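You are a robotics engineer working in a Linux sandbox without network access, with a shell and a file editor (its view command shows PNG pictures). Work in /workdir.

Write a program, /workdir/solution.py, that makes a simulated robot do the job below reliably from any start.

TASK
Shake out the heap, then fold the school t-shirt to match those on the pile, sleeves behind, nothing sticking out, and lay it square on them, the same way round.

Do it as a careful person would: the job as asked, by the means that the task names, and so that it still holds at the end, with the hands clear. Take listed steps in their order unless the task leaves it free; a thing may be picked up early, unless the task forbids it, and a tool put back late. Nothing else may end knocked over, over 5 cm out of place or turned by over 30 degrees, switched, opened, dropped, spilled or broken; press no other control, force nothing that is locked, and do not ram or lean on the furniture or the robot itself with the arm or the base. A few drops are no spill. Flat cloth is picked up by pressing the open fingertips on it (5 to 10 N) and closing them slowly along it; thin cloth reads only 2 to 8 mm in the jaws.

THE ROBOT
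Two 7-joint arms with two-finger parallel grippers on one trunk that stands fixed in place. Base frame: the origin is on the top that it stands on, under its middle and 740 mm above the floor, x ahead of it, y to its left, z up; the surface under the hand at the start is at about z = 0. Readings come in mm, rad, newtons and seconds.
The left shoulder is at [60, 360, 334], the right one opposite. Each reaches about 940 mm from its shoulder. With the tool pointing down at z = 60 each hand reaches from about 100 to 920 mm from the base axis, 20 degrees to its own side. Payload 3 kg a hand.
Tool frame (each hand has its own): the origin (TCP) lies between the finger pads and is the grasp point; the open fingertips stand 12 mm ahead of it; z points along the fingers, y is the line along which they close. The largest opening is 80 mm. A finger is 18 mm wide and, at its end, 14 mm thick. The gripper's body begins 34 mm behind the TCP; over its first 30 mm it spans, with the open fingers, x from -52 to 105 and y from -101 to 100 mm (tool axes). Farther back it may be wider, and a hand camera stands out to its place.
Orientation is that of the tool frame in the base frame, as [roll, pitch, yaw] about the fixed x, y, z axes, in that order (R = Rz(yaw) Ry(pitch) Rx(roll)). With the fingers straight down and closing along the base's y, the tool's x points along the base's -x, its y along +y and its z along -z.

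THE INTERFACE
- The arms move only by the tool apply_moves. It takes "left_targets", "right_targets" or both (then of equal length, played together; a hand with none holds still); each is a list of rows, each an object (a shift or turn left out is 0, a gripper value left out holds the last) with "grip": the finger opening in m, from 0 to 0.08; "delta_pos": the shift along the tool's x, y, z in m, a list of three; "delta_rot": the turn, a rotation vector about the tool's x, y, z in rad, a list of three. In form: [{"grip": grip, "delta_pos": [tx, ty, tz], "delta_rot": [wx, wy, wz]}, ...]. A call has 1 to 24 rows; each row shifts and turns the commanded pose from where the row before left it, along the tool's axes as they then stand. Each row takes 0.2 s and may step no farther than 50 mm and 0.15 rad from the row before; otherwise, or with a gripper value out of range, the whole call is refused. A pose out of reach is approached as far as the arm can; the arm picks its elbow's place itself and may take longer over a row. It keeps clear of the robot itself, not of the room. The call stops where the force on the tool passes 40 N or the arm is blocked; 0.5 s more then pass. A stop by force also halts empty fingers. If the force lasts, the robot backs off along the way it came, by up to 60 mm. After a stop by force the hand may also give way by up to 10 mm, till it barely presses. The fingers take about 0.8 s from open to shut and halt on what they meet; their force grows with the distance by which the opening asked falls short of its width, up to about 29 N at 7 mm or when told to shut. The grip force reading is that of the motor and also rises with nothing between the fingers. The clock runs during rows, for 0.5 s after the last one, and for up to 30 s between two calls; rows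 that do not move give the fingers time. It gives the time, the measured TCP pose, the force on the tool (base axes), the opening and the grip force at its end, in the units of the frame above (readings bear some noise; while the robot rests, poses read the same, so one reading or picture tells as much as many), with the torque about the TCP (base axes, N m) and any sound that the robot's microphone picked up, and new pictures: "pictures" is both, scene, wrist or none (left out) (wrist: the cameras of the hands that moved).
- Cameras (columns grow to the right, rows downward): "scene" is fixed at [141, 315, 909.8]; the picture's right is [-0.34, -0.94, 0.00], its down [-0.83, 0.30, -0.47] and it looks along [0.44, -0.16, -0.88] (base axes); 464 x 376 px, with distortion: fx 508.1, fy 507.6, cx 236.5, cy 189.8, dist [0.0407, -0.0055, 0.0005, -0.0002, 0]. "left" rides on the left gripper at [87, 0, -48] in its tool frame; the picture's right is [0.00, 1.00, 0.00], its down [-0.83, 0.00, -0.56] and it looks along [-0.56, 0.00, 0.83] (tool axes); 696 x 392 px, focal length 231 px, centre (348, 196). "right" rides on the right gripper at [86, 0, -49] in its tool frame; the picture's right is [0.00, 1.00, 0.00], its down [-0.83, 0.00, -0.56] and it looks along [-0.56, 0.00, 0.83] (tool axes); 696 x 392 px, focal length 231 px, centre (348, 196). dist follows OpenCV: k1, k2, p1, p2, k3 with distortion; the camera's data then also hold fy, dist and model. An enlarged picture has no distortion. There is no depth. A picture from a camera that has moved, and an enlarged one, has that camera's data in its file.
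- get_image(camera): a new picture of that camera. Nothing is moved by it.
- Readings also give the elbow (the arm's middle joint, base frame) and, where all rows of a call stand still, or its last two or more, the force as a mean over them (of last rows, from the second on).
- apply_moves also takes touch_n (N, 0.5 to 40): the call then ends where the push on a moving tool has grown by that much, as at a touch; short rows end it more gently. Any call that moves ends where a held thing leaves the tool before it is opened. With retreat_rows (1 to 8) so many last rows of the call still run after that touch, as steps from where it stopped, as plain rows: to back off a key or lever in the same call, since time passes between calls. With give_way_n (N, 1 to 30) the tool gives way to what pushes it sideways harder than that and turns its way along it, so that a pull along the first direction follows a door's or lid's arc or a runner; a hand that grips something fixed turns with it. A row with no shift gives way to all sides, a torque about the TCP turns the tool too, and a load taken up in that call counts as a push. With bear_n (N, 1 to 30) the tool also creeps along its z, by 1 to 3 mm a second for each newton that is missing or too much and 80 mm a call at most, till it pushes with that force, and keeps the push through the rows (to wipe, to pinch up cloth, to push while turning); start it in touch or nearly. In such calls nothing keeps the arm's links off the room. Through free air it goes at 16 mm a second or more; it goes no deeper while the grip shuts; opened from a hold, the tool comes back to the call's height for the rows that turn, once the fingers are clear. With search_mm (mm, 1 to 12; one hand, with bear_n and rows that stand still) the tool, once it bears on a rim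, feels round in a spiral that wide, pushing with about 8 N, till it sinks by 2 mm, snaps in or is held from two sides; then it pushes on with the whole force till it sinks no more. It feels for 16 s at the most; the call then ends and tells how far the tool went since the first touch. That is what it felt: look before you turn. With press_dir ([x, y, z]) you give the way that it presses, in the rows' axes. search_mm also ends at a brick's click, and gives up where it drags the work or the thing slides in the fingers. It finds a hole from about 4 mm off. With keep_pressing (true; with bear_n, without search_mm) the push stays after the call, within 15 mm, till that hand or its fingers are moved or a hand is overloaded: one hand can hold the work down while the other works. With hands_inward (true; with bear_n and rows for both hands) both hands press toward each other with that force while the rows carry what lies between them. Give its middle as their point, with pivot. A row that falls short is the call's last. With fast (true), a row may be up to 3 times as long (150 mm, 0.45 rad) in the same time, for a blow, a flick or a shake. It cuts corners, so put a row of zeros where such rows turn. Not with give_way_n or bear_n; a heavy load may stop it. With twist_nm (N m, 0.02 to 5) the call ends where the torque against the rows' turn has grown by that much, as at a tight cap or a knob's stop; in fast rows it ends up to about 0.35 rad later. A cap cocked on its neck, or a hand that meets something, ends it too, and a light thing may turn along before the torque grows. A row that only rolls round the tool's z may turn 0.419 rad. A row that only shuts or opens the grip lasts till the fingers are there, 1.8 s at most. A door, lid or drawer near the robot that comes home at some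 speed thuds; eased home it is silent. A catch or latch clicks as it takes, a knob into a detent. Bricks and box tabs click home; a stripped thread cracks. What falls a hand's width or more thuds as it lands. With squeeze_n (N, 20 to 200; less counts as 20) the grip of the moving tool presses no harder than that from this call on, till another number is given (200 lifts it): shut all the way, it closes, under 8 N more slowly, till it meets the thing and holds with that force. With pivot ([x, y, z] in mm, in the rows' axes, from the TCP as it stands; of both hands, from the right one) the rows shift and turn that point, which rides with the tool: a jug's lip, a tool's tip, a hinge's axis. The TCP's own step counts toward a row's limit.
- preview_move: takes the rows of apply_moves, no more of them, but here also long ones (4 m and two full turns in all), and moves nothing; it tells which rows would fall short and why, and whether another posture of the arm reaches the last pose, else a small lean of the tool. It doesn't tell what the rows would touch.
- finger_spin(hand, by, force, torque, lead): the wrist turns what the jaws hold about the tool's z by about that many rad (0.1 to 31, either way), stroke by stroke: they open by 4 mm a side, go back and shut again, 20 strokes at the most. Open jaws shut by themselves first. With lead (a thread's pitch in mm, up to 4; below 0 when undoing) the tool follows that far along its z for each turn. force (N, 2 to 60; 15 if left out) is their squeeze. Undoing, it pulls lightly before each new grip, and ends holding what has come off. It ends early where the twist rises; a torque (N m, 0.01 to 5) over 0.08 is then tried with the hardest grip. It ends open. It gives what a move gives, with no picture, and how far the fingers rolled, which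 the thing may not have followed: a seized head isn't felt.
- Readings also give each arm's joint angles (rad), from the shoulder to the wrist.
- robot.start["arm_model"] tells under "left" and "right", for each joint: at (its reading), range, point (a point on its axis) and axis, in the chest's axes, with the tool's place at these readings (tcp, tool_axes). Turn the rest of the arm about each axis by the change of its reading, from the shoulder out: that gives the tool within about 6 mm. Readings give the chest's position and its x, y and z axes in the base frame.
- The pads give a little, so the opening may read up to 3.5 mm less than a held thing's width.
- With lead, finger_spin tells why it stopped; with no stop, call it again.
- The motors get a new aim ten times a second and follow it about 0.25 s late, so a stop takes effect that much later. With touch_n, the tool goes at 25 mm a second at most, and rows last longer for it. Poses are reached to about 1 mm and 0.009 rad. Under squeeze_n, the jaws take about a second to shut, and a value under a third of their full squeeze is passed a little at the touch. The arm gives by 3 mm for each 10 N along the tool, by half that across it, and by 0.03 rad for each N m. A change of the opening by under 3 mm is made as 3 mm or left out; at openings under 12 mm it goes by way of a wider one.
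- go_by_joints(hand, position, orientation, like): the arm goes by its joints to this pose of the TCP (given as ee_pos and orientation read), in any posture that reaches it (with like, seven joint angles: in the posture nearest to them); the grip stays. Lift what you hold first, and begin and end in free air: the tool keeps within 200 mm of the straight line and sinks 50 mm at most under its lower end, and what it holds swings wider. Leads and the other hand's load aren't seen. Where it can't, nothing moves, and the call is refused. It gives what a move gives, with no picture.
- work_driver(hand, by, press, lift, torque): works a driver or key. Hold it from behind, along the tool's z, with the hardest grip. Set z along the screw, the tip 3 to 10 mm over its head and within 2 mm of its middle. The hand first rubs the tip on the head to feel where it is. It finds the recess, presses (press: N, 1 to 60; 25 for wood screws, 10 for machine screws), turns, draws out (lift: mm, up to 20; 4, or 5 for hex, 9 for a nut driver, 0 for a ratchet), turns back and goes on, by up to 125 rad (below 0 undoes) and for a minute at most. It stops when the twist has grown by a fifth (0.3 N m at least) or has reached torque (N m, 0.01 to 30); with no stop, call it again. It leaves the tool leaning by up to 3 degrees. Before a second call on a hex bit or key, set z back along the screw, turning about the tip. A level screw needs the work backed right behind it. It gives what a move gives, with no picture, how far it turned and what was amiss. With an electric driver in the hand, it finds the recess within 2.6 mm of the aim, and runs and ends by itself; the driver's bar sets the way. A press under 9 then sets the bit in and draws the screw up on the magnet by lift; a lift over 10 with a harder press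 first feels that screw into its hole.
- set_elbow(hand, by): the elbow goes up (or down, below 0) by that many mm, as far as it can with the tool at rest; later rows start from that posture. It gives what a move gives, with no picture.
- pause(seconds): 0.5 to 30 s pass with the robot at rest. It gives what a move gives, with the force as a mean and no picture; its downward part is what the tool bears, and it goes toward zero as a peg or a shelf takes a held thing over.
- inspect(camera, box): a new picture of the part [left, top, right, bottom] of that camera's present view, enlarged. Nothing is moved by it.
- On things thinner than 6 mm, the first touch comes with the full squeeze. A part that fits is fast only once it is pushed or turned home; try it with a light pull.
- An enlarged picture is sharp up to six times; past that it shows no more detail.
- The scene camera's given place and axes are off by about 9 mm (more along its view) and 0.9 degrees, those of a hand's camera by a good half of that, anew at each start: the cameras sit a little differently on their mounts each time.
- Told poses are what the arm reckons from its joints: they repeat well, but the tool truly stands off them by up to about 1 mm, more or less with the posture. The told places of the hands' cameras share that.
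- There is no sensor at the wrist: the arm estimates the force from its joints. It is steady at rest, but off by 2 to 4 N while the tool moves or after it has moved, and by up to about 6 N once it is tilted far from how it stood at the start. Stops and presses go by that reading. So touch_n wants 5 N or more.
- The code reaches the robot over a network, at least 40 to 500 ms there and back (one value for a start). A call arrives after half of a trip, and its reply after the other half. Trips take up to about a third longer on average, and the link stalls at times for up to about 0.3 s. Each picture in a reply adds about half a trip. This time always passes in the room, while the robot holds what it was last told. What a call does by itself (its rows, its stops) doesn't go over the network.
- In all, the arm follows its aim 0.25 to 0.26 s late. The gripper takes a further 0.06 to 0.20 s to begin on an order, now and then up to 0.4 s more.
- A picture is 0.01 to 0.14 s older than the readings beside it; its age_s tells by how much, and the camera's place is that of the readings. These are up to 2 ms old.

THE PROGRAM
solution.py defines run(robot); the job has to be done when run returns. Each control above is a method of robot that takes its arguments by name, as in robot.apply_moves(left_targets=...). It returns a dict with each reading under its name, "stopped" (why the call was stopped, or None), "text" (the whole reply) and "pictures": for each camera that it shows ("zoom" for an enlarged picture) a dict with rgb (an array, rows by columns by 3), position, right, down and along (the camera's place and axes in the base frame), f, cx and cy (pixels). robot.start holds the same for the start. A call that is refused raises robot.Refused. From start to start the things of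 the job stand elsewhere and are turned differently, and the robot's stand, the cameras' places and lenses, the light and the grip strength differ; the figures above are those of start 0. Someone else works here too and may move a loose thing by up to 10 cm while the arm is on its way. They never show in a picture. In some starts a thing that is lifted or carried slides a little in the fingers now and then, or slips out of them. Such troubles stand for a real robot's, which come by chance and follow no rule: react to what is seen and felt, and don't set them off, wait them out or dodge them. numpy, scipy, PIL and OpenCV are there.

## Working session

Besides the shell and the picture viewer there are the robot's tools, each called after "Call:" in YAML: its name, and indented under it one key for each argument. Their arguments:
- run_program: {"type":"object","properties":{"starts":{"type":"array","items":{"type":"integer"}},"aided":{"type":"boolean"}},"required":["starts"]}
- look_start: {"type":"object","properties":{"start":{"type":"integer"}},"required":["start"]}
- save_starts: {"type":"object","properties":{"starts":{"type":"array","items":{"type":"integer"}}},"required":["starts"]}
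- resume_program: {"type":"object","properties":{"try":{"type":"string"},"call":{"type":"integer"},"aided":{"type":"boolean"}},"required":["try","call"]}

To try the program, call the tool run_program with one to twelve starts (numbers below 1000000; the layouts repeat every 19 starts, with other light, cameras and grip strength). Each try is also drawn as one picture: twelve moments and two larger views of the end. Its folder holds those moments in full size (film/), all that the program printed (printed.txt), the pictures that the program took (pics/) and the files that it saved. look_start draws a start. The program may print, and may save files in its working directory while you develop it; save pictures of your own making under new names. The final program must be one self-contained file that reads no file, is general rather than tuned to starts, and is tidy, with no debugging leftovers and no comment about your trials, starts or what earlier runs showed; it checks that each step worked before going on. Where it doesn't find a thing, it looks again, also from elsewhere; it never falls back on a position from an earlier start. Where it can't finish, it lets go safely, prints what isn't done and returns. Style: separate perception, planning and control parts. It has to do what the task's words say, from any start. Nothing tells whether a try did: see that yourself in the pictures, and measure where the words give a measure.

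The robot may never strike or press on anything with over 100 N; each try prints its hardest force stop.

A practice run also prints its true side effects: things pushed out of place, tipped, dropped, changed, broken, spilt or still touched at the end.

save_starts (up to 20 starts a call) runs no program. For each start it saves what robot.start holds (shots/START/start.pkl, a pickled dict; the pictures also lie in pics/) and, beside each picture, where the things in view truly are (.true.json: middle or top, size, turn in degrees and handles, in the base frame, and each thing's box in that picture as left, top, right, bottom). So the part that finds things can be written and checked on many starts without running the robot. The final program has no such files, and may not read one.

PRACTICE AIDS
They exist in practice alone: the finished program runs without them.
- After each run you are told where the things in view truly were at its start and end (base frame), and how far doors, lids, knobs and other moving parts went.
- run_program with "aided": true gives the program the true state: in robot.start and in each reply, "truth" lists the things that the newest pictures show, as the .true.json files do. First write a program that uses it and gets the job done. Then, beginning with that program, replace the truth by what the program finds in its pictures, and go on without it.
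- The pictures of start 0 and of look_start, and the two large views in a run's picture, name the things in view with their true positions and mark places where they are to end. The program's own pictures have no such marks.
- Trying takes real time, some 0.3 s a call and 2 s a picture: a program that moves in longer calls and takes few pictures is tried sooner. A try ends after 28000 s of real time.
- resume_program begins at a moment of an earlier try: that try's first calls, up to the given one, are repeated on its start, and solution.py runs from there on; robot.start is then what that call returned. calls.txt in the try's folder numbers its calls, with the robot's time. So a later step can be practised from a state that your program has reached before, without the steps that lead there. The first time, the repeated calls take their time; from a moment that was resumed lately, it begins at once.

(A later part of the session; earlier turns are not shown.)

```bash
cd /workdir; ls; wc -l src/*.py dev/*.py; cat mk.sh; cat src/a_base.py src/b_see.py
```

```text
__pycache__
cat.py
dev
exp
grid.py
mk.sh
mont.py
pics
runs
shots
solution.py
src
start0
tmp
   78 src/a_base.py
  211 src/b_see.py
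  165 src/c_read.py
  242 src/d_arm.py
  178 src/e_plan.py
  128 src/f_fold.py
  198 src/g_control.py
  298 src/h_job.py
   42 dev/collect.py
   18 dev/fake.py
   48 dev/hooks.py
    8 dev/pm.py
   12 dev/rows.py
   10 dev/seq.py
   37 dev/trace.py
   16 dev/util.py
   19 dev/views.py
   16 dev/vlib.py
 1724 total
#!/bin/bash
cat /workdir/src/*.py "$@" > /workdir/solution.py; python3 -m py_compile /workdir/solution.py
"""Shake out a t-shirt, fold it like those on the pile and lay it on them.

Lengths are in mm and angles in rad, in the robot's base frame. The file has
five parts: geometry, perception, planning, control and the job itself.
"""
import contextlib
import itertools
from dataclasses import dataclass

import cv2
import numpy as np
from scipy import ndimage, optimize, signal, stats
from scipy.spatial.transform import Rotation

HANDS = ("left", "right")


class Trouble(Exception):
    """A step did not work; the job looks again and goes on from what it sees."""


# ------------------------------------------------------------------ geometry

def unit(angle):
    return np.stack([np.cos(angle), np.sin(angle)], -1)


def heading(vector):
    vector = np.asarray(vector)
    return np.arctan2(vector[..., 1], vector[..., 0])


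def wrap(angle, about=0.0, period=2 * np.pi):
    return (angle - about + period / 2) % period - period / 2 + about


def norm(vector):
    return np.linalg.norm(vector, axis=-1)


@dataclass
class Frame:
    """A place and a heading on the table; local points are (ahead, left)."""
    origin: np.ndarray
    angle: float

    @property
    def axes(self):
        return unit(self.angle + np.array([0, np.pi / 2]))

    def world(self, points):
        return self.origin + np.asarray(points, float) @ self.axes

    def local(self, points):
        return (np.asarray(points, float) - self.origin) @ self.axes.T


@dataclass
class Box:
    """A rectangle on the table, centred on its frame."""
    frame: Frame
    size: np.ndarray

    def corners(self):
        return self.frame.world(np.array([[1, 1], [-1, 1], [-1, -1], [1, -1]]) * self.size / 2)

    def distance(self, points):
        """Distance from the outline, below zero inside."""
        over = np.abs(self.frame.local(points)) - self.size / 2
        return norm(np.maximum(over, 0)) + np.minimum(over.max(-1), 0)

    def grown(self, by):
        return Box(self.frame, self.size + 2 * by)

    @staticmethod
    def between(frame, low, high):
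        low, high = np.asarray(low, float), np.asarray(high, float)
        return Box(Frame(frame.world((low + high) / 2), frame.angle), high - low)


# ---------------------------------------------------------------- perception

RING_STEP = 2.0     # spacing of the points of an outline
PILE_TOP = 50.0


@dataclass
class Map:
    """A square top view of a level plane; rows run ahead, columns to the left."""
    frame: Frame
    half: float
    step: float = 1.0

    def points(self):
        ticks = np.arange(-self.half, self.half + self.step / 2, self.step)
        return self.frame.world(np.stack(np.meshgrid(ticks, ticks, indexing="ij"), -1))

    def world(self, cells):
        return self.frame.world(np.asarray(cells) * self.step - self.half)

    def cells(self, points):
        return (self.frame.local(points) + self.half) / self.step

    def read(self, image, points):
        cells = np.moveaxis(self.cells(points), -1, 0)
        return ndimage.map_coordinates(image.astype(np.float32), cells, order=1, mode="nearest")

    def draw(self, picture, z=0.0):
        """The picture laid out on the plane at height z, and where it covers it."""
        column, row, seen = project(picture, self.points(), z)
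        rgb = cv2.remap(np.ascontiguousarray(picture["rgb"]), column.astype(np.float32),
                        row.astype(np.float32), cv2.INTER_CUBIC, borderMode=cv2.BORDER_REPLICATE)
        return rgb.astype(np.float32), seen


def project(picture, points, z):
    """Column and row of table points at height z, and whether they are in view."""
    rays = np.concatenate([points, np.full_like(points[..., :1], z)], -1) - picture["position"]
    depth = np.maximum(rays @ picture["along"], 1.0)
    column = picture["cx"] + picture["f"] * (rays @ picture["right"]) / depth
    row = picture["cy"] + picture["f"] * (rays @ picture["down"]) / depth
    rows, columns = picture["rgb"].shape[:2]
    return column, row, (column > 1) & (column < columns - 2) & (row > 1) & (row < rows - 2)


def corrected(picture, mount):
    """The picture with its camera turned and shifted as it truly sits: a rotation vector and a shift, in its own axes."""
    axes = np.array([picture[name] for name in ("right", "down", "along")], float)
    right, down, along = Rotation.from_rotvec(mount[:3]).as_matrix().T @ axes
    return {**picture, "position": picture["position"] + mount[3:] @ axes, "right": right, "down": down, "along": along}


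def fit_mount(sightings):
    """How a camera truly sits, from (picture, point) sightings of one mark on top of the pile."""
    pixels = [project(picture, point, PILE_TOP)[:2] for picture, point in sightings]

    def misfit(values):
        errors = [np.subtract(project(corrected(picture, values[:6]), values[6:8], values[8])[:2], pixel)
                  for (picture, _), pixel in zip(sightings, pixels)]
        return np.r_[np.ravel(errors) / 0.6, values[:3] / 0.01, values[3:6] / 5, (values[8] - PILE_TOP) / 2]

    guess = np.r_[np.zeros(6), sightings[0][1], PILE_TOP]
    return optimize.least_squares(misfit, guess, x_scale=[0.01] * 3 + [5] * 6, loss="soft_l1", f_scale=2).x[:6]


def log_colour(rgb, blur):
    return np.log(cv2.GaussianBlur(rgb, (0, 0), blur) + 6)


def is_blue(rgb, blur=1.0):
    colour = log_colour(rgb, blur)
    return colour[..., 2] - colour[..., 0] > 0.28


def room_angle(pictures, centre):
    """The heading, up to quarter turns, that most straight lines around a point share."""
    plan = Map(Frame(centre, 0.0), 700, 4)
    weight = np.zeros(180)
    for picture in pictures:
        rgb, seen = plan.draw(picture)
        grey = log_colour(rgb, 1.5).mean(-1)
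        slope = np.stack(np.gradient(grey), -1)[ndimage.binary_erosion(seen, iterations=5)]
        bins = np.round(heading(slope) / (np.pi / 2) * 180).astype(int) % 180
        weight += np.bincount(bins, np.minimum(norm(slope), 0.04), 180)
    return wrap(ndimage.gaussian_filter1d(weight, 2, mode="wrap").argmax() * np.pi / 360, 0, np.pi / 2)


def table_region(picture, plan):
    """The smooth, warm-coloured stretch that surrounds the robot's foot, and what is in view."""
    colour = log_colour(picture["rgb"].astype(np.float32), 1.3)
    warmth = colour[..., 0] - colour[..., 2]
    grey = np.percentile(warmth[warmth > -0.2], 20)
    slope = np.hypot(*np.gradient(colour[..., 0]))
    smooth = ndimage.binary_opening((slope < 0.035) & (warmth > grey + 0.25), np.ones((5, 5)))
    column, row, seen = project(picture, plan.points(), 0.0)
    labels = ndimage.map_coordinates(ndimage.label(smooth)[0], [row, column], order=0) * seen
    near = labels[(norm(plan.points()) < 400) & (labels > 0)]
    return labels == (np.bincount(near).argmax() if len(near) else -1), seen


def find_table(pictures):
    """The table top, as far as the pictures agree on it, or None."""
    plan = Map(Frame(np.zeros(2), 0.0), 1200, 5)
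    votes, views = np.sum([table_region(picture, plan) for picture in pictures], 0)
    points = plan.points()[votes >= np.clip(views, 1, 2)]
    if len(points) * plan.step ** 2 < 1e5:
        return None
    frame = Frame(np.zeros(2), room_angle(pictures, points.mean(0)))
    low, high = np.percentile(frame.local(points), [0.1, 99.9], 0)
    return Box.between(frame, low, high).grown(10)


@dataclass
class Patch:
    """One connected piece of blue cloth in a top view."""
    plan: Map
    rgb: np.ndarray
    mask: np.ndarray
    whole: bool

    def __post_init__(self):
        self.area = self.mask.sum() * self.plan.step ** 2
        self.centre = self.plan.world(np.argwhere(self.mask).mean(0))
        contours = cv2.findContours(self.mask.astype(np.uint8), cv2.RETR_EXTERNAL, cv2.CHAIN_APPROX_NONE)[0]
        ring = self.plan.world(max(contours, key=len)[:, 0, ::-1])
        ring = ndimage.gaussian_filter1d(ring, 1.5, axis=0, mode="wrap")
        if cv2.contourArea(ring.astype(np.float32), True) < 0:
            ring = ring[::-1]
        along = np.r_[0, np.cumsum(norm(np.diff(ring, axis=0)))]
        ticks = np.arange(0, along[-1], RING_STEP)
        self.ring = np.stack([np.interp(ticks, along, c) for c in ring.T], -1)

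    def box(self):
        """The smallest rectangle around it, heading along its longer sides."""
        centre, size, degrees = cv2.minAreaRect(self.ring.astype(np.float32))
        angle = np.radians(degrees) + (np.pi / 2 if size[0] < size[1] else 0)
        return Box(Frame(np.array(centre), angle), np.array(sorted(size, reverse=True)))

    def marks(self):
        """The points of the chest print that show: those of the disc, and those of the lettering."""
        colour = log_colour(self.rgb, 0.8 / self.plan.step)
        inner = ndimage.binary_erosion(self.mask, iterations=max(1, int(4 / self.plan.step)))
        pale = inner & (colour[..., 0] > np.median(colour[..., 0][self.mask]) + 0.6)
        warmth = colour[..., 0] - colour[..., 2]
        disc = ndimage.binary_opening(pale & (warmth > 0.35), iterations=max(1, int(2 / self.plan.step)))
        rim = ndimage.binary_dilation(disc, iterations=max(2, int(7 / self.plan.step)))
        return [self.plan.world(np.argwhere(m)) for m in (disc, pale & ~rim & (warmth > -0.3))]


def hidden_by(box, picture, points, z):
    """Which points at height z the pile hides from a camera."""
    eye = np.asarray(picture["position"])
    shares = [(eye[2] - height) / (eye[2] - z) for height in (z, PILE_TOP / 2, PILE_TOP + 4)]
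    return np.min([box.distance(eye[:2] + (points - eye[:2]) * share) for share in shares], 0) < 15


def find_patches(picture, plan, z, allowed=None):
    """The pieces of blue cloth in a picture, taken to lie at height z, largest first."""
    rgb, seen = plan.draw(picture, z)
    blue = is_blue(rgb, 1.0 / plan.step) & seen
    if allowed is not None:
        blue &= allowed(plan.points())
    labels, count = ndimage.label(ndimage.binary_opening(ndimage.binary_fill_holes(blue), iterations=2))
    unseen = ~ndimage.binary_erosion(seen, iterations=3)
    masks = [labels == k for k in range(1, count + 1)]
    patches = [Patch(plan, rgb, m, not (m & unseen).any()) for m in masks if m.sum() * plan.step ** 2 > 6000]
    return sorted(patches, key=lambda patch: -patch.area)


def printed_box(patch):
    """The rectangle of a folded shirt that lies front up, heading toward its collar, or None."""
    box = patch.box()
    disc, letters = patch.marks()
    cell = patch.plan.step ** 2
    if len(disc) * cell < 500 or len(letters) * cell < 100 or patch.area < 0.8 * box.size.prod():
        return None
    quarters = round(wrap(heading(disc.mean(0) - np.median(letters, 0)) - box.frame.angle) / (np.pi / 2))
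    size = box.size[::-1] if quarters % 2 else box.size
    return Box(Frame(box.frame.origin, wrap(box.frame.angle + quarters * np.pi / 2)), size)


def find_pile(patches):
    """The pile among the patches: a folded shirt with a pale board showing around it."""
    for patch in patches:
        box = printed_box(patch)
        if box is None or not patch.whole or not 150 < box.size.min() < box.size.max() < 310:
            continue
        colour = log_colour(patch.rgb, 0.5)
        warmth = colour[..., 0] - colour[..., 2]
        away = box.distance(patch.plan.points())
        board, beyond = warmth[(away > 2) & (away < 14)], warmth[(away > 45) & (away < 70)]
        if np.percentile(board, 35) < np.median(beyond) - 0.15:
            return box
    return None


def find_tips(patch):
    """Where the outline comes to a point, as indices of the ring."""
    ring, span = patch.ring, int(30 / RING_STEP)
    turn = wrap(heading(np.roll(ring, -span, 0) - ring) - heading(ring - np.roll(ring, span, 0)))
    peaks = signal.find_peaks(np.tile(turn, 3), height=0.6, distance=span * 0.8)[0] - len(ring)
    return peaks[(peaks >= 0) & (peaks < len(ring))]


def inward(patch, point):
    """The heading from a point of the outline into the cloth."""
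    cells = np.argwhere(patch.mask)
    near = cells[norm(cells - patch.plan.cells(point)) * patch.plan.step < 45]
    return heading(patch.plan.world(near.mean(0)) - point)
```

```bash
cd /workdir; cat src/c_read.py src/d_arm.py
```

```text
def farthest_pair(patch):
    ring = patch.ring[::2]
    spans = norm(ring[:, None] - ring)
    return ring[list(np.unravel_index(spans.argmax(), spans.shape))]


def find_sleeves(patch):
    """The sleeve tips of a shirt that lies in a triangle, or None.

    Of the triangle's sides, only the one along the shoulders bulges outward.
    """
    ring = patch.ring
    tips = find_tips(patch)
    if len(tips) < 3 or not 55000 < patch.area < 108000:
        return None
    corners = max(itertools.combinations(tips, 3), key=lambda three: cv2.contourArea(ring[list(three)].astype(np.float32)))
    sides = []
    for first, last in zip(corners, np.roll(corners, -1)):
        stretch = np.roll(ring, -first, 0)[:(last - first) % len(ring)]
        bulge = -Frame(ring[first], heading(ring[last] - ring[first])).local(stretch)[:, 1].mean()
        sides.append((bulge, norm(ring[last] - ring[first]), ring[[first, last]]))
    bulge, length, ends = max(sides, key=lambda side: side[0])
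    return ends if bulge > 25 and length > 370 and min(side[1] for side in sides) > 250 else None


FLAT_WIDTH = 314.0
HALF_SHIRT = np.array([(0, 0), (0, 157), (-255, 157), (-262, 195), (-325, 215), (-385, 160), (-428, 62), (-418, 0)], float)
FLAT_SHIRT = np.concatenate([np.linspace(a, b, 50) * [1, side] for side in (1, -1) for a, b in zip(HALF_SHIRT, HALF_SHIRT[1:])])


@dataclass
class Shirt:
    """A shirt seen from its hem: the frame lies in the middle of the hem and points away from the collar.

    Without a patch it is a shirt as it would lie flat there, to plan ahead with.
    """
    patch: Patch
    hem: Frame
    width: float

    def __post_init__(self):
        self.outline = self.hem.local(self.patch.ring) if self.patch else FLAT_SHIRT
        self.length = -self.outline[:, 0].min()

    def reach(self, side, back):
        """How far the cloth reaches to one side (+1 is left), at these distances from the hem."""
        near = np.abs(self.outline[:, 0] + np.asarray(back, float)[..., None]) < 4
        return np.where(near, side * self.outline[:, 1], 0).max(-1)

    def corner(self, side):
        """The point of the outline that is nearest to a corner of the hem."""
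        return self.outline[norm(self.outline - [0, side * self.width / 2]).argmin()]

    def sleeve(self, side):
        """The outer tip of a sleeve."""
        upper = self.outline[self.outline[:, 0] < -0.62 * self.length]
        return upper[(upper @ [-0.45, side]).argmax()] if len(upper) else self.corner(side)

    def edge(self, side):
        """How far the cloth reaches to one side, from near the hem to near the shoulder."""
        return self.reach(side, np.linspace(35, self.length - 70, 10))

    def end(self, across):
        """Where the cloth ends toward the collar, so far to the left of the axis."""
        return self.outline[np.abs(self.outline[:, 1] - across) < 4, 0].min(initial=0.0)

    def neck(self):
        """How far to the left of the frame's axis the collar lies."""
        slopes = [self.outline[(self.outline @ [-1, 0.12 * side]).argmax(), 1] for side in (1, -1)]
        return np.mean(slopes) if 90 < slopes[0] - slopes[1] < 150 else 0.0

    def face(self):
        """+1 if the front is up, -1 if it is down, 0 if the view doesn't tell."""
        disc, letters = (len(points) * self.patch.plan.step ** 2 for points in self.patch.marks())
        if letters > 250:
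            return 1
        return -1 if disc > 400 or self.length > FLAT_LENGTH else 0

    def shows_shoulders(self):
        return self.length > FLAT_LENGTH and all(self.end(self.neck() + 130 * side) < 70 - self.length for side in SIDES)

    def is_flat(self, leniency):
        """Whether it lies at its full size, with both corners of the hem and both sleeves out."""
        short = [420 - self.length, 307 - self.width, abs(self.neck()) - 13]
        for side in SIDES:
            short += [norm(self.corner(side) - [0, side * self.width / 2]) - 15, 168 - side * self.sleeve(side)[1]]
        return self.shows_shoulders() and max(short) < leniency


FLAT_LENGTH = 375.0


def fit_hem(patch, frame, width):
    """Fit the hem and the side seams next to it, from a first guess; gives the misfit and the shirt."""
    depth = ndimage.distance_transform_edt(patch.mask) - ndimage.distance_transform_edt(~patch.mask)
    shape = np.array([(0, y) for y in np.linspace(-0.38, 0.38, 9)]
                     + [(-back, y) for back in np.linspace(40, 190, 6) for y in (-0.5, 0.5)])

    def misfit(values):
        points = Frame(values[:2], values[2]).world(shape * [1, values[3]])
        return patch.plan.read(depth, points) * patch.plan.step

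    fit = optimize.least_squares(misfit, [*frame.origin, frame.angle, width], loss="soft_l1", f_scale=3,
                                 x_scale=[1, 1, 0.005, 1], max_nfev=30)
    return np.abs(fit.fun).mean(), Shirt(patch, Frame(fit.x[:2], wrap(fit.x[2])), fit.x[3])


def find_shirt(patch):
    """The shirt, if its hem lies out at full width, else None. In doubt the hem is the edge far from the robot."""
    fits = []
    for right, left in itertools.permutations(patch.ring[find_tips(patch)], 2):
        frame = Frame((right + left) / 2, heading(left - right) - np.pi / 2)
        if 250 < norm(left - right) < 360 and frame.local(patch.centre)[0] < -110:
            fits.append(fit_hem(patch, frame, norm(left - right)))
    fits = [(misfit, shirt) for misfit, shirt in fits if misfit < 5 and 275 < shirt.width < 345]
    fits = [(misfit + abs(shirt.width - FLAT_WIDTH) / 10 - np.cos(shirt.hem.angle), shirt) for misfit, shirt in fits]
    return min(fits, key=lambda fit: fit[0])[1] if fits else None


def realign(patch, shirt, open_sides):
    """The shirt after a fold that may have shifted it, by its open side seam or else by its two folded edges."""
    hem = shirt.hem
    for _ in range(2):
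        view = Shirt(patch, hem, shirt.width)
        backs = np.linspace(35, 220 if open_sides else view.length - 60, 12)
        axis = np.mean([side * (view.reach(side, backs) - shirt.width / 2) for side in open_sides or SIDES], 0)
        slope, middle = stats.siegelslopes(axis, -backs)
        end = view.outline[(view.outline[:, 0] > -60) & (np.abs(view.outline[:, 1] - middle) < 60), 0]
        hem = Frame(hem.world([np.median(end) if len(end) else 0.0, middle]), hem.angle + np.arctan(slope))
    return Shirt(patch, hem, shirt.width)


@dataclass
class Packet:
    """A folded shirt that lies front up."""
    patch: Patch
    box: Box        # its body, heading toward the collar
    excess: float   # how far anything sticks out of that
    disc: np.ndarray

    def faults(self, size):
        """What keeps it from matching folded shirts of this size."""
        checks = {"length": abs(self.box.size[0] - size[0]) < 19, "width": abs(self.box.size[1] - size[1]) < 20,
                  "something sticks out": self.excess < 13, "print off centre": abs(self.disc[1]) < 18,
                  "not square": self.patch.area > 0.88 * self.box.size.prod()}
        return [fault for fault, fine in checks.items() if not fine]


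def find_packet(patch):
    box = printed_box(patch)
    if box is None or box.size.max() > 300:
        return None
    frame = box.frame
    for _ in range(2):
        ring = frame.local(patch.ring)
        beside = [ring[(np.abs(ring[:, 0]) < 0.36 * box.size[0]) & (side * ring[:, 1] > 0)] for side in (1, -1)]
        slope = np.mean([np.polyfit(*edge.T, 1)[0] for edge in beside])
        frame = Frame(frame.origin, frame.angle + np.arctan(slope))
    ring = frame.local(patch.ring)
    high, low = ([sign * np.percentile(sign * ring[(np.abs(ring[:, 1 - k]) < 0.38 * box.size[1 - k]) & (sign * ring[:, k] > 0), k], 75)
                  for k in (0, 1)] for sign in (1, -1))
    body = Box.between(frame, low, high)
    return Packet(patch, body, body.distance(patch.ring).max(), body.frame.local(patch.marks()[0].mean(0)))


# ------------------------------------------------------------------ planning
# A hand's pose is [x, y, z, yaw, lean]. At yaw 0 the fingers close along y and the camera
# is on the near side; a lean above 0 tips the fingers toward the arm's own foot.

TOUCH = 15.0        # height of the tool point with the fingertips on flat cloth
HOVER = 130.0
CRUISE = 170.0      # height from which an empty hand passes over the cloth and the pile
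CLEAR = 330.0       # things beside the table may stand this high
OVERHANG = 22.0     # and reach this far over its rim
TRUNK_RADIUS, FOOT_RADIUS = 40.0, 95.0
HAND_BALLS = np.array([[0, 0, -12, 25], [0, 0, -78, 48], [0, 62, -72, 42], [0, -62, -72, 42],
                       [72, 0, -66, 38], [0, 0, -140, 50]], float)
# Along a forearm, which bows out to its left: the share of the way to the elbow, the bow and the radius.
FOREARM_BALLS = np.array([[0, 0, 62], [0, 62, 66], [0.25, 62, 66], [0.25, 10, 52], [0.5, 35, 72], [0.75, 0, 70], [1, 0, 85]])
HAND_CORNERS = np.array([[x, y, -36] for x in (-32, 32) for y in (-101, -50, 50, 101)]
                        + [[105, 25, -34], [105, -25, -34], [-52, 0, -34]], float)
FINGERTIPS = np.array([[9, 33, 12], [-9, 33, 12], [9, -33, 12], [-9, -33, 12]], float)
BOARD_RIM = 28.0    # the board under the pile shows by this much


def pose(point, z, yaw, lean=0.0):
    return np.array([point[0], point[1], z, yaw, lean], float)


def fill_in(keys, parts=3):
    """A list of poses with more poses between its neighbours."""
    keys = np.asarray(keys)
    steps = np.arange(parts)[:, None] / parts
    between = keys[..., :-1, None, :] * (1 - steps) + keys[..., 1:, None, :] * steps
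    return np.concatenate([between.reshape(*keys.shape[:-2], -1, 5), keys[..., -1:, :]], -2)


class Arm:
    """An arm held in the upright plane through its tool point."""

    def __init__(self, start, hand):
        model = start["arm_model"][hand]
        axes, chest = np.array(start["chest axes"]), np.array(start["chest position"])
        point, axis = np.array(model["point"]) @ axes + chest, np.array(model["axis"]) @ axes
        upper, fore = point[3] - point[1], point[4] - point[3]
        to_tool = np.array(model["tcp"]) @ axes + chest - point[4]
        self.shoulder = point[0]
        self.upper, self.fore = norm(upper), norm(fore)
        self.cranks = np.arccos([abs(upper @ axis[2]) / self.upper, abs(fore @ axis[4]) / self.fore])
        self.length = abs(to_tool @ axis[6])
        self.offset = np.sqrt(to_tool @ to_tool - self.length ** 2)
        self.sense = np.sign(axis[0, 2])
        self.low, self.high = np.array(model["range"]).T

    def azimuth(self, points):
        return heading(np.asarray(points)[..., :2] - self.shoulder[:2])

    def radius(self, points):
        return norm(np.asarray(points)[..., :2] - self.shoulder[:2])

    def at(self, azimuth, radius, z, lean=0.0):
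        return pose(self.shoulder[:2] + radius * unit(azimuth), z, azimuth, lean)

    def wrist(self, radius, z, lean):
        """How far the wrist stands out from the shoulder, and above it."""
        return (radius + self.length * np.sin(lean) - self.offset * np.cos(lean),
                z - self.shoulder[2] + self.length * np.cos(lean) + self.offset * np.sin(lean))

    def eased(self, poses):
        """The poses, leaned just as much more as the arm needs to reach them with ease."""
        poses = np.array(poses, float)
        extra = np.arange(70) // 2 * 0.03 * (-1) ** np.arange(70)
        z = poses[..., 2:3]
        out, up = self.wrist(self.radius(poses)[..., None], z, poses[..., 4:5] + extra)
        span = np.hypot(out, up)
        easy = (span > np.interp(z, [25, 100], [216, 232])) & (span < 695) & (out > 150)
        poses[..., 4] += extra[easy.argmax(-1)]
        return poses

    def rotation(self, poses):
        yaw, lean = poses[..., 3].ravel(), poses[..., 4].ravel()
        tangent = np.c_[unit(self.azimuth(poses).ravel() + np.pi / 2), np.zeros_like(lean)]
        upright = Rotation.from_rotvec(np.outer(yaw, [0, 0, 1])).as_matrix() * [-1, 1, -1]
        return (Rotation.from_rotvec(tangent * lean[:, None]).as_matrix() @ upright).reshape(*poses.shape[:-1], 3, 3)

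    def joints(self, poses):
        azimuth, lean = self.azimuth(poses), poses[..., 4]
        out, up = self.wrist(self.radius(poses), poses[..., 2], lean)
        span, a, b = np.hypot(out, up), self.upper, self.fore
        at_shoulder = np.arccos(np.clip((a * a + span ** 2 - b * b) / (2 * a * span), -1, 1))
        at_elbow = np.arccos(np.clip((a * a + b * b - span ** 2) / (2 * a * b), -1, 1))
        lift = np.arctan2(out, up) - at_shoulder - self.cranks[0]
        bend = self.cranks.sum() + np.pi - at_elbow
        roll = wrap(self.sense * (azimuth - poses[..., 3]), (self.low[6] + self.high[6]) / 2)
        zero = np.zeros_like(lift)
        return np.stack([self.sense * azimuth, lift, zero, bend, zero, np.pi - lift - bend + lean, roll], -1)

    def reach_slack(self, poses):
        """How far the poses are from the limits of the arm, roughly in mm."""
        joints = self.joints(poses)
        span = np.hypot(*self.wrist(self.radius(poses), poses[..., 2], poses[..., 4]))
        turning = np.minimum(joints - self.low, self.high - joints)[..., [0, 1, 5, 6]].min(-1)
        return np.minimum(np.minimum(3 * (span - 210), 3 * (705 - span)), 150 * (turning - 0.08))

    def on_hand(self, poses, points):
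        return poses[..., None, :3] + np.einsum("...ij,kj->...ki", self.rotation(poses), points)

    def balls(self, poses):
        """Balls that cover the hand (first) and the arm: centres and radii."""
        radial = unit(self.azimuth(poses))

        def in_plane(out, up):
            return self.shoulder + np.concatenate([out[..., None] * radial, up[..., None]], -1)

        slope = self.joints(poses)[..., 1] + self.cranks[0]
        elbow = in_plane(self.upper * np.sin(slope), self.upper * np.cos(slope))
        wrist = in_plane(*self.wrist(self.radius(poses), poses[..., 2], poses[..., 4]))
        flange = poses[..., :3] - self.length * self.rotation(poses)[..., 2]
        aside = np.cross([0, 0, 1], in_plane(np.ones_like(slope), 0 * slope) - self.shoulder)
        forearm = [wrist + share * (elbow - wrist) + bow * aside for share, bow, _ in FOREARM_BALLS]
        links = [flange, *forearm, (2 * elbow + self.shoulder) / 3, (elbow + 2 * self.shoulder) / 3]
        centres = np.concatenate([self.on_hand(poses, HAND_BALLS[:, :3]), np.stack(links, -2)], -2)
        return centres, np.r_[HAND_BALLS[:, 3], 48, FOREARM_BALLS[:, 2], 72, 72]


@dataclass
class Room:
    """What the arms and the cloth have to keep clear of."""
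    arms: dict
    table: Box = None
    pile: Box = None

    def feet(self):
        return [arm.shoulder[:2] for arm in self.arms.values()]

    def free(self, points):
        """How far points of the table are from its rim and from all that stands on it."""
        gaps = [-self.table.distance(points) - 15, self.pile.distance(points) - BOARD_RIM, norm(points) - TRUNK_RADIUS]
        return np.min(gaps + [norm(points - foot) - FOOT_RADIUS for foot in self.feet()], 0)

    def slack(self, hand, poses):
        """How much room one arm has to spare in these poses, the other arm aside."""
        arm = self.arms[hand]
        centres, radii = arm.balls(poses)
        gaps = [arm.reach_slack(poses), (norm(centres[..., :2]) - radii).min(-1) - TRUNK_RADIUS]
        for other in self.arms.values():
            count = len(HAND_BALLS) if other is arm else len(radii)
            away = centres[..., :count, :] - other.shoulder
            away[..., 2] = np.maximum(away[..., 2], 0)
            gaps.append((norm(away) - radii[:count]).min(-1) - FOOT_RADIUS)
        corners = arm.on_hand(poses, HAND_CORNERS)
        gaps.append(2 * (corners[..., 2].min(-1) - 20))
        if self.table is not None:
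            rim = np.maximum(-self.table.distance(centres[..., :2]) - OVERHANG, centres[..., 2] - CLEAR) - radii
            gaps.append(rim.min(-1))
        if self.pile is not None:
            gaps.append(np.maximum(self.pile.distance(corners[..., :2]) - 12, 2 * (corners[..., 2] - PILE_TOP - 4)).min(-1))
            tips = arm.on_hand(poses, FINGERTIPS)
            gaps.append(np.maximum(self.pile.distance(tips[..., :2]) - BOARD_RIM, tips[..., 2] + 20 - PILE_TOP).min(-1))
        return np.min(gaps, 0)

    def gap(self, left, right):
        """The room between the two arms in these poses."""
        (a, radii), (b, _) = self.arms["left"].balls(left), self.arms["right"].balls(right)
        radii = radii + np.where(np.arange(len(radii)) > len(HAND_BALLS) + 1, 12, 4)
        return (norm(a[..., :, None, :] - b[..., None, :, :]) - radii[:, None] - radii).min((-1, -2))

    def path_slack(self, hand, paths):
        """The least slack along each path, given by its key poses; also the paths filled in."""
        arm = self.arms[hand]
        dense = arm.eased(fill_in(paths))
        slack = self.slack(hand, dense).min(-1)
        jumps = np.abs(np.diff(arm.joints(dense)[..., [0, 6]], axis=-2)).max((-1, -2)) > np.pi
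        uneven = (np.abs(arm.rotation(dense)[..., 2, 1]) > 0.05) | (np.abs(dense[..., 4]) > 0.3)
        tipped = (uneven & (dense[..., 2] < TOUCH + 1)).any(-1)
        return np.where(jumps | tipped, np.minimum(slack, -50), slack), dense

    def parked(self, hand):
        arm = self.arms[hand]
        return arm.at(0.7 * np.sign(arm.shoulder[1]), 380, 420)

    def choose(self, options, enough=25.0):
        """From each working hand's (cost, key poses) options, the best that can be done together.

        Gives (merit, {hand: key poses}), or None. A hand without options stays parked.
        """
        count = len(next(iter(options.values()))[0][1])
        short = {}
        for hand in HANDS:
            costs, paths = map(np.array, zip(*options.get(hand, [(0.0, [self.parked(hand)] * count)])))
            slack, dense = self.path_slack(hand, paths)
            costs = costs + 60 * np.abs(dense[..., 4] * (dense[..., 2] < 24)).max(-1)
            best = [k for k in np.argsort(costs - np.minimum(slack, enough))[:40] if slack[k] > 0][:7]
            if not best:
                return None
            short[hand] = costs[best], slack[best], dense[best], paths[best]
        (cost_l, slack_l, dense_l, _), (cost_r, slack_r, dense_r, _) = short["left"], short["right"]
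        slack = np.minimum(self.gap(dense_l[:, None], dense_r[None]).min(-1), np.minimum.outer(slack_l, slack_r))
        merit = np.where(slack > 0, np.minimum(slack, enough) - np.add.outer(cost_l, cost_r), -np.inf)
        if not np.isfinite(merit.max()):
            return None
        picks = dict(zip(HANDS, np.unravel_index(merit.argmax(), merit.shape)))
        return merit.max(), {hand: short[hand][3][picks[hand]] for hand in options}

    def swing(self, hand, start, goal, height, count=7):
        """Key poses of an empty hand: up to a height, round its own foot, and down to the goal."""
        arm = self.arms[hand]
        ends = np.array([start, goal])
        if norm(start[:2] - goal[:2]) > 20:
            ends[:, 2] = np.maximum(ends[:, 2], height)
        polar = np.c_[arm.azimuth(ends), arm.radius(ends), ends[:, 2], ends[:, 4], arm.joints(ends)[:, 6]]
        steps = np.linspace(polar[0], polar[1], count)
        keys = np.array([arm.at(*step[:4]) for step in steps])
        keys[:, 3] -= arm.sense * steps[:, 4]
        lowered = [np.linspace(key, np.r_[key[:2], end[2], key[3:]], 3)[1:] for key, end in ((keys[0], start), (keys[-1], goal))]
        return np.concatenate([lowered[0][::-1], keys, lowered[1]])

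    def routes(self, start, goal, spare):
        """Ways for both empty hands from start to goal, with their slack, the simplest first."""
        park = {hand: self.parked(hand) for hand in HANDS}
        stops = [[]]
        for one, other in (HANDS, HANDS[::-1]):
            stops.append([{one: goal[one], other: start[other]}])
        for one, other in (HANDS, HANDS[::-1]):
            stops.append([{one: start[one], other: park[other]}, {one: goal[one], other: park[other]}])
        for first, last in itertools.product(HANDS, HANDS):
            stops.append([{**start, first: park[first]}, park, {**goal, last: park[last]}])
        for between, height in itertools.product(stops, (CRUISE, CLEAR + 40)):
            stations = [start, *between, goal]
            paths = {hand: np.concatenate([self.swing(hand, a[hand], b[hand], height) for a, b in zip(stations, stations[1:])])
                     for hand in HANDS}
            eased = {hand: self.arms[hand].eased(paths[hand]) for hand in HANDS}
            slacks = np.array([self.gap(eased["left"], eased["right"])] + [self.slack(h, eased[h]) for h in HANDS])
            yield (slacks.min(1) - np.minimum(slacks[:, [0, -1]].min(1) - 4, [spare, 8, 8])).min(), paths

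    def route(self, start, goal, wary):
        tried = []
        for slack, paths in self.routes(start, goal, 80 if wary else 25):
            if slack > 0:
                return paths
            tried.append((slack, paths))
        slack, paths = max(tried, key=lambda pair: pair[0])
        if slack < -25:
            raise Trouble("no clear way for the arms")
        return paths
```

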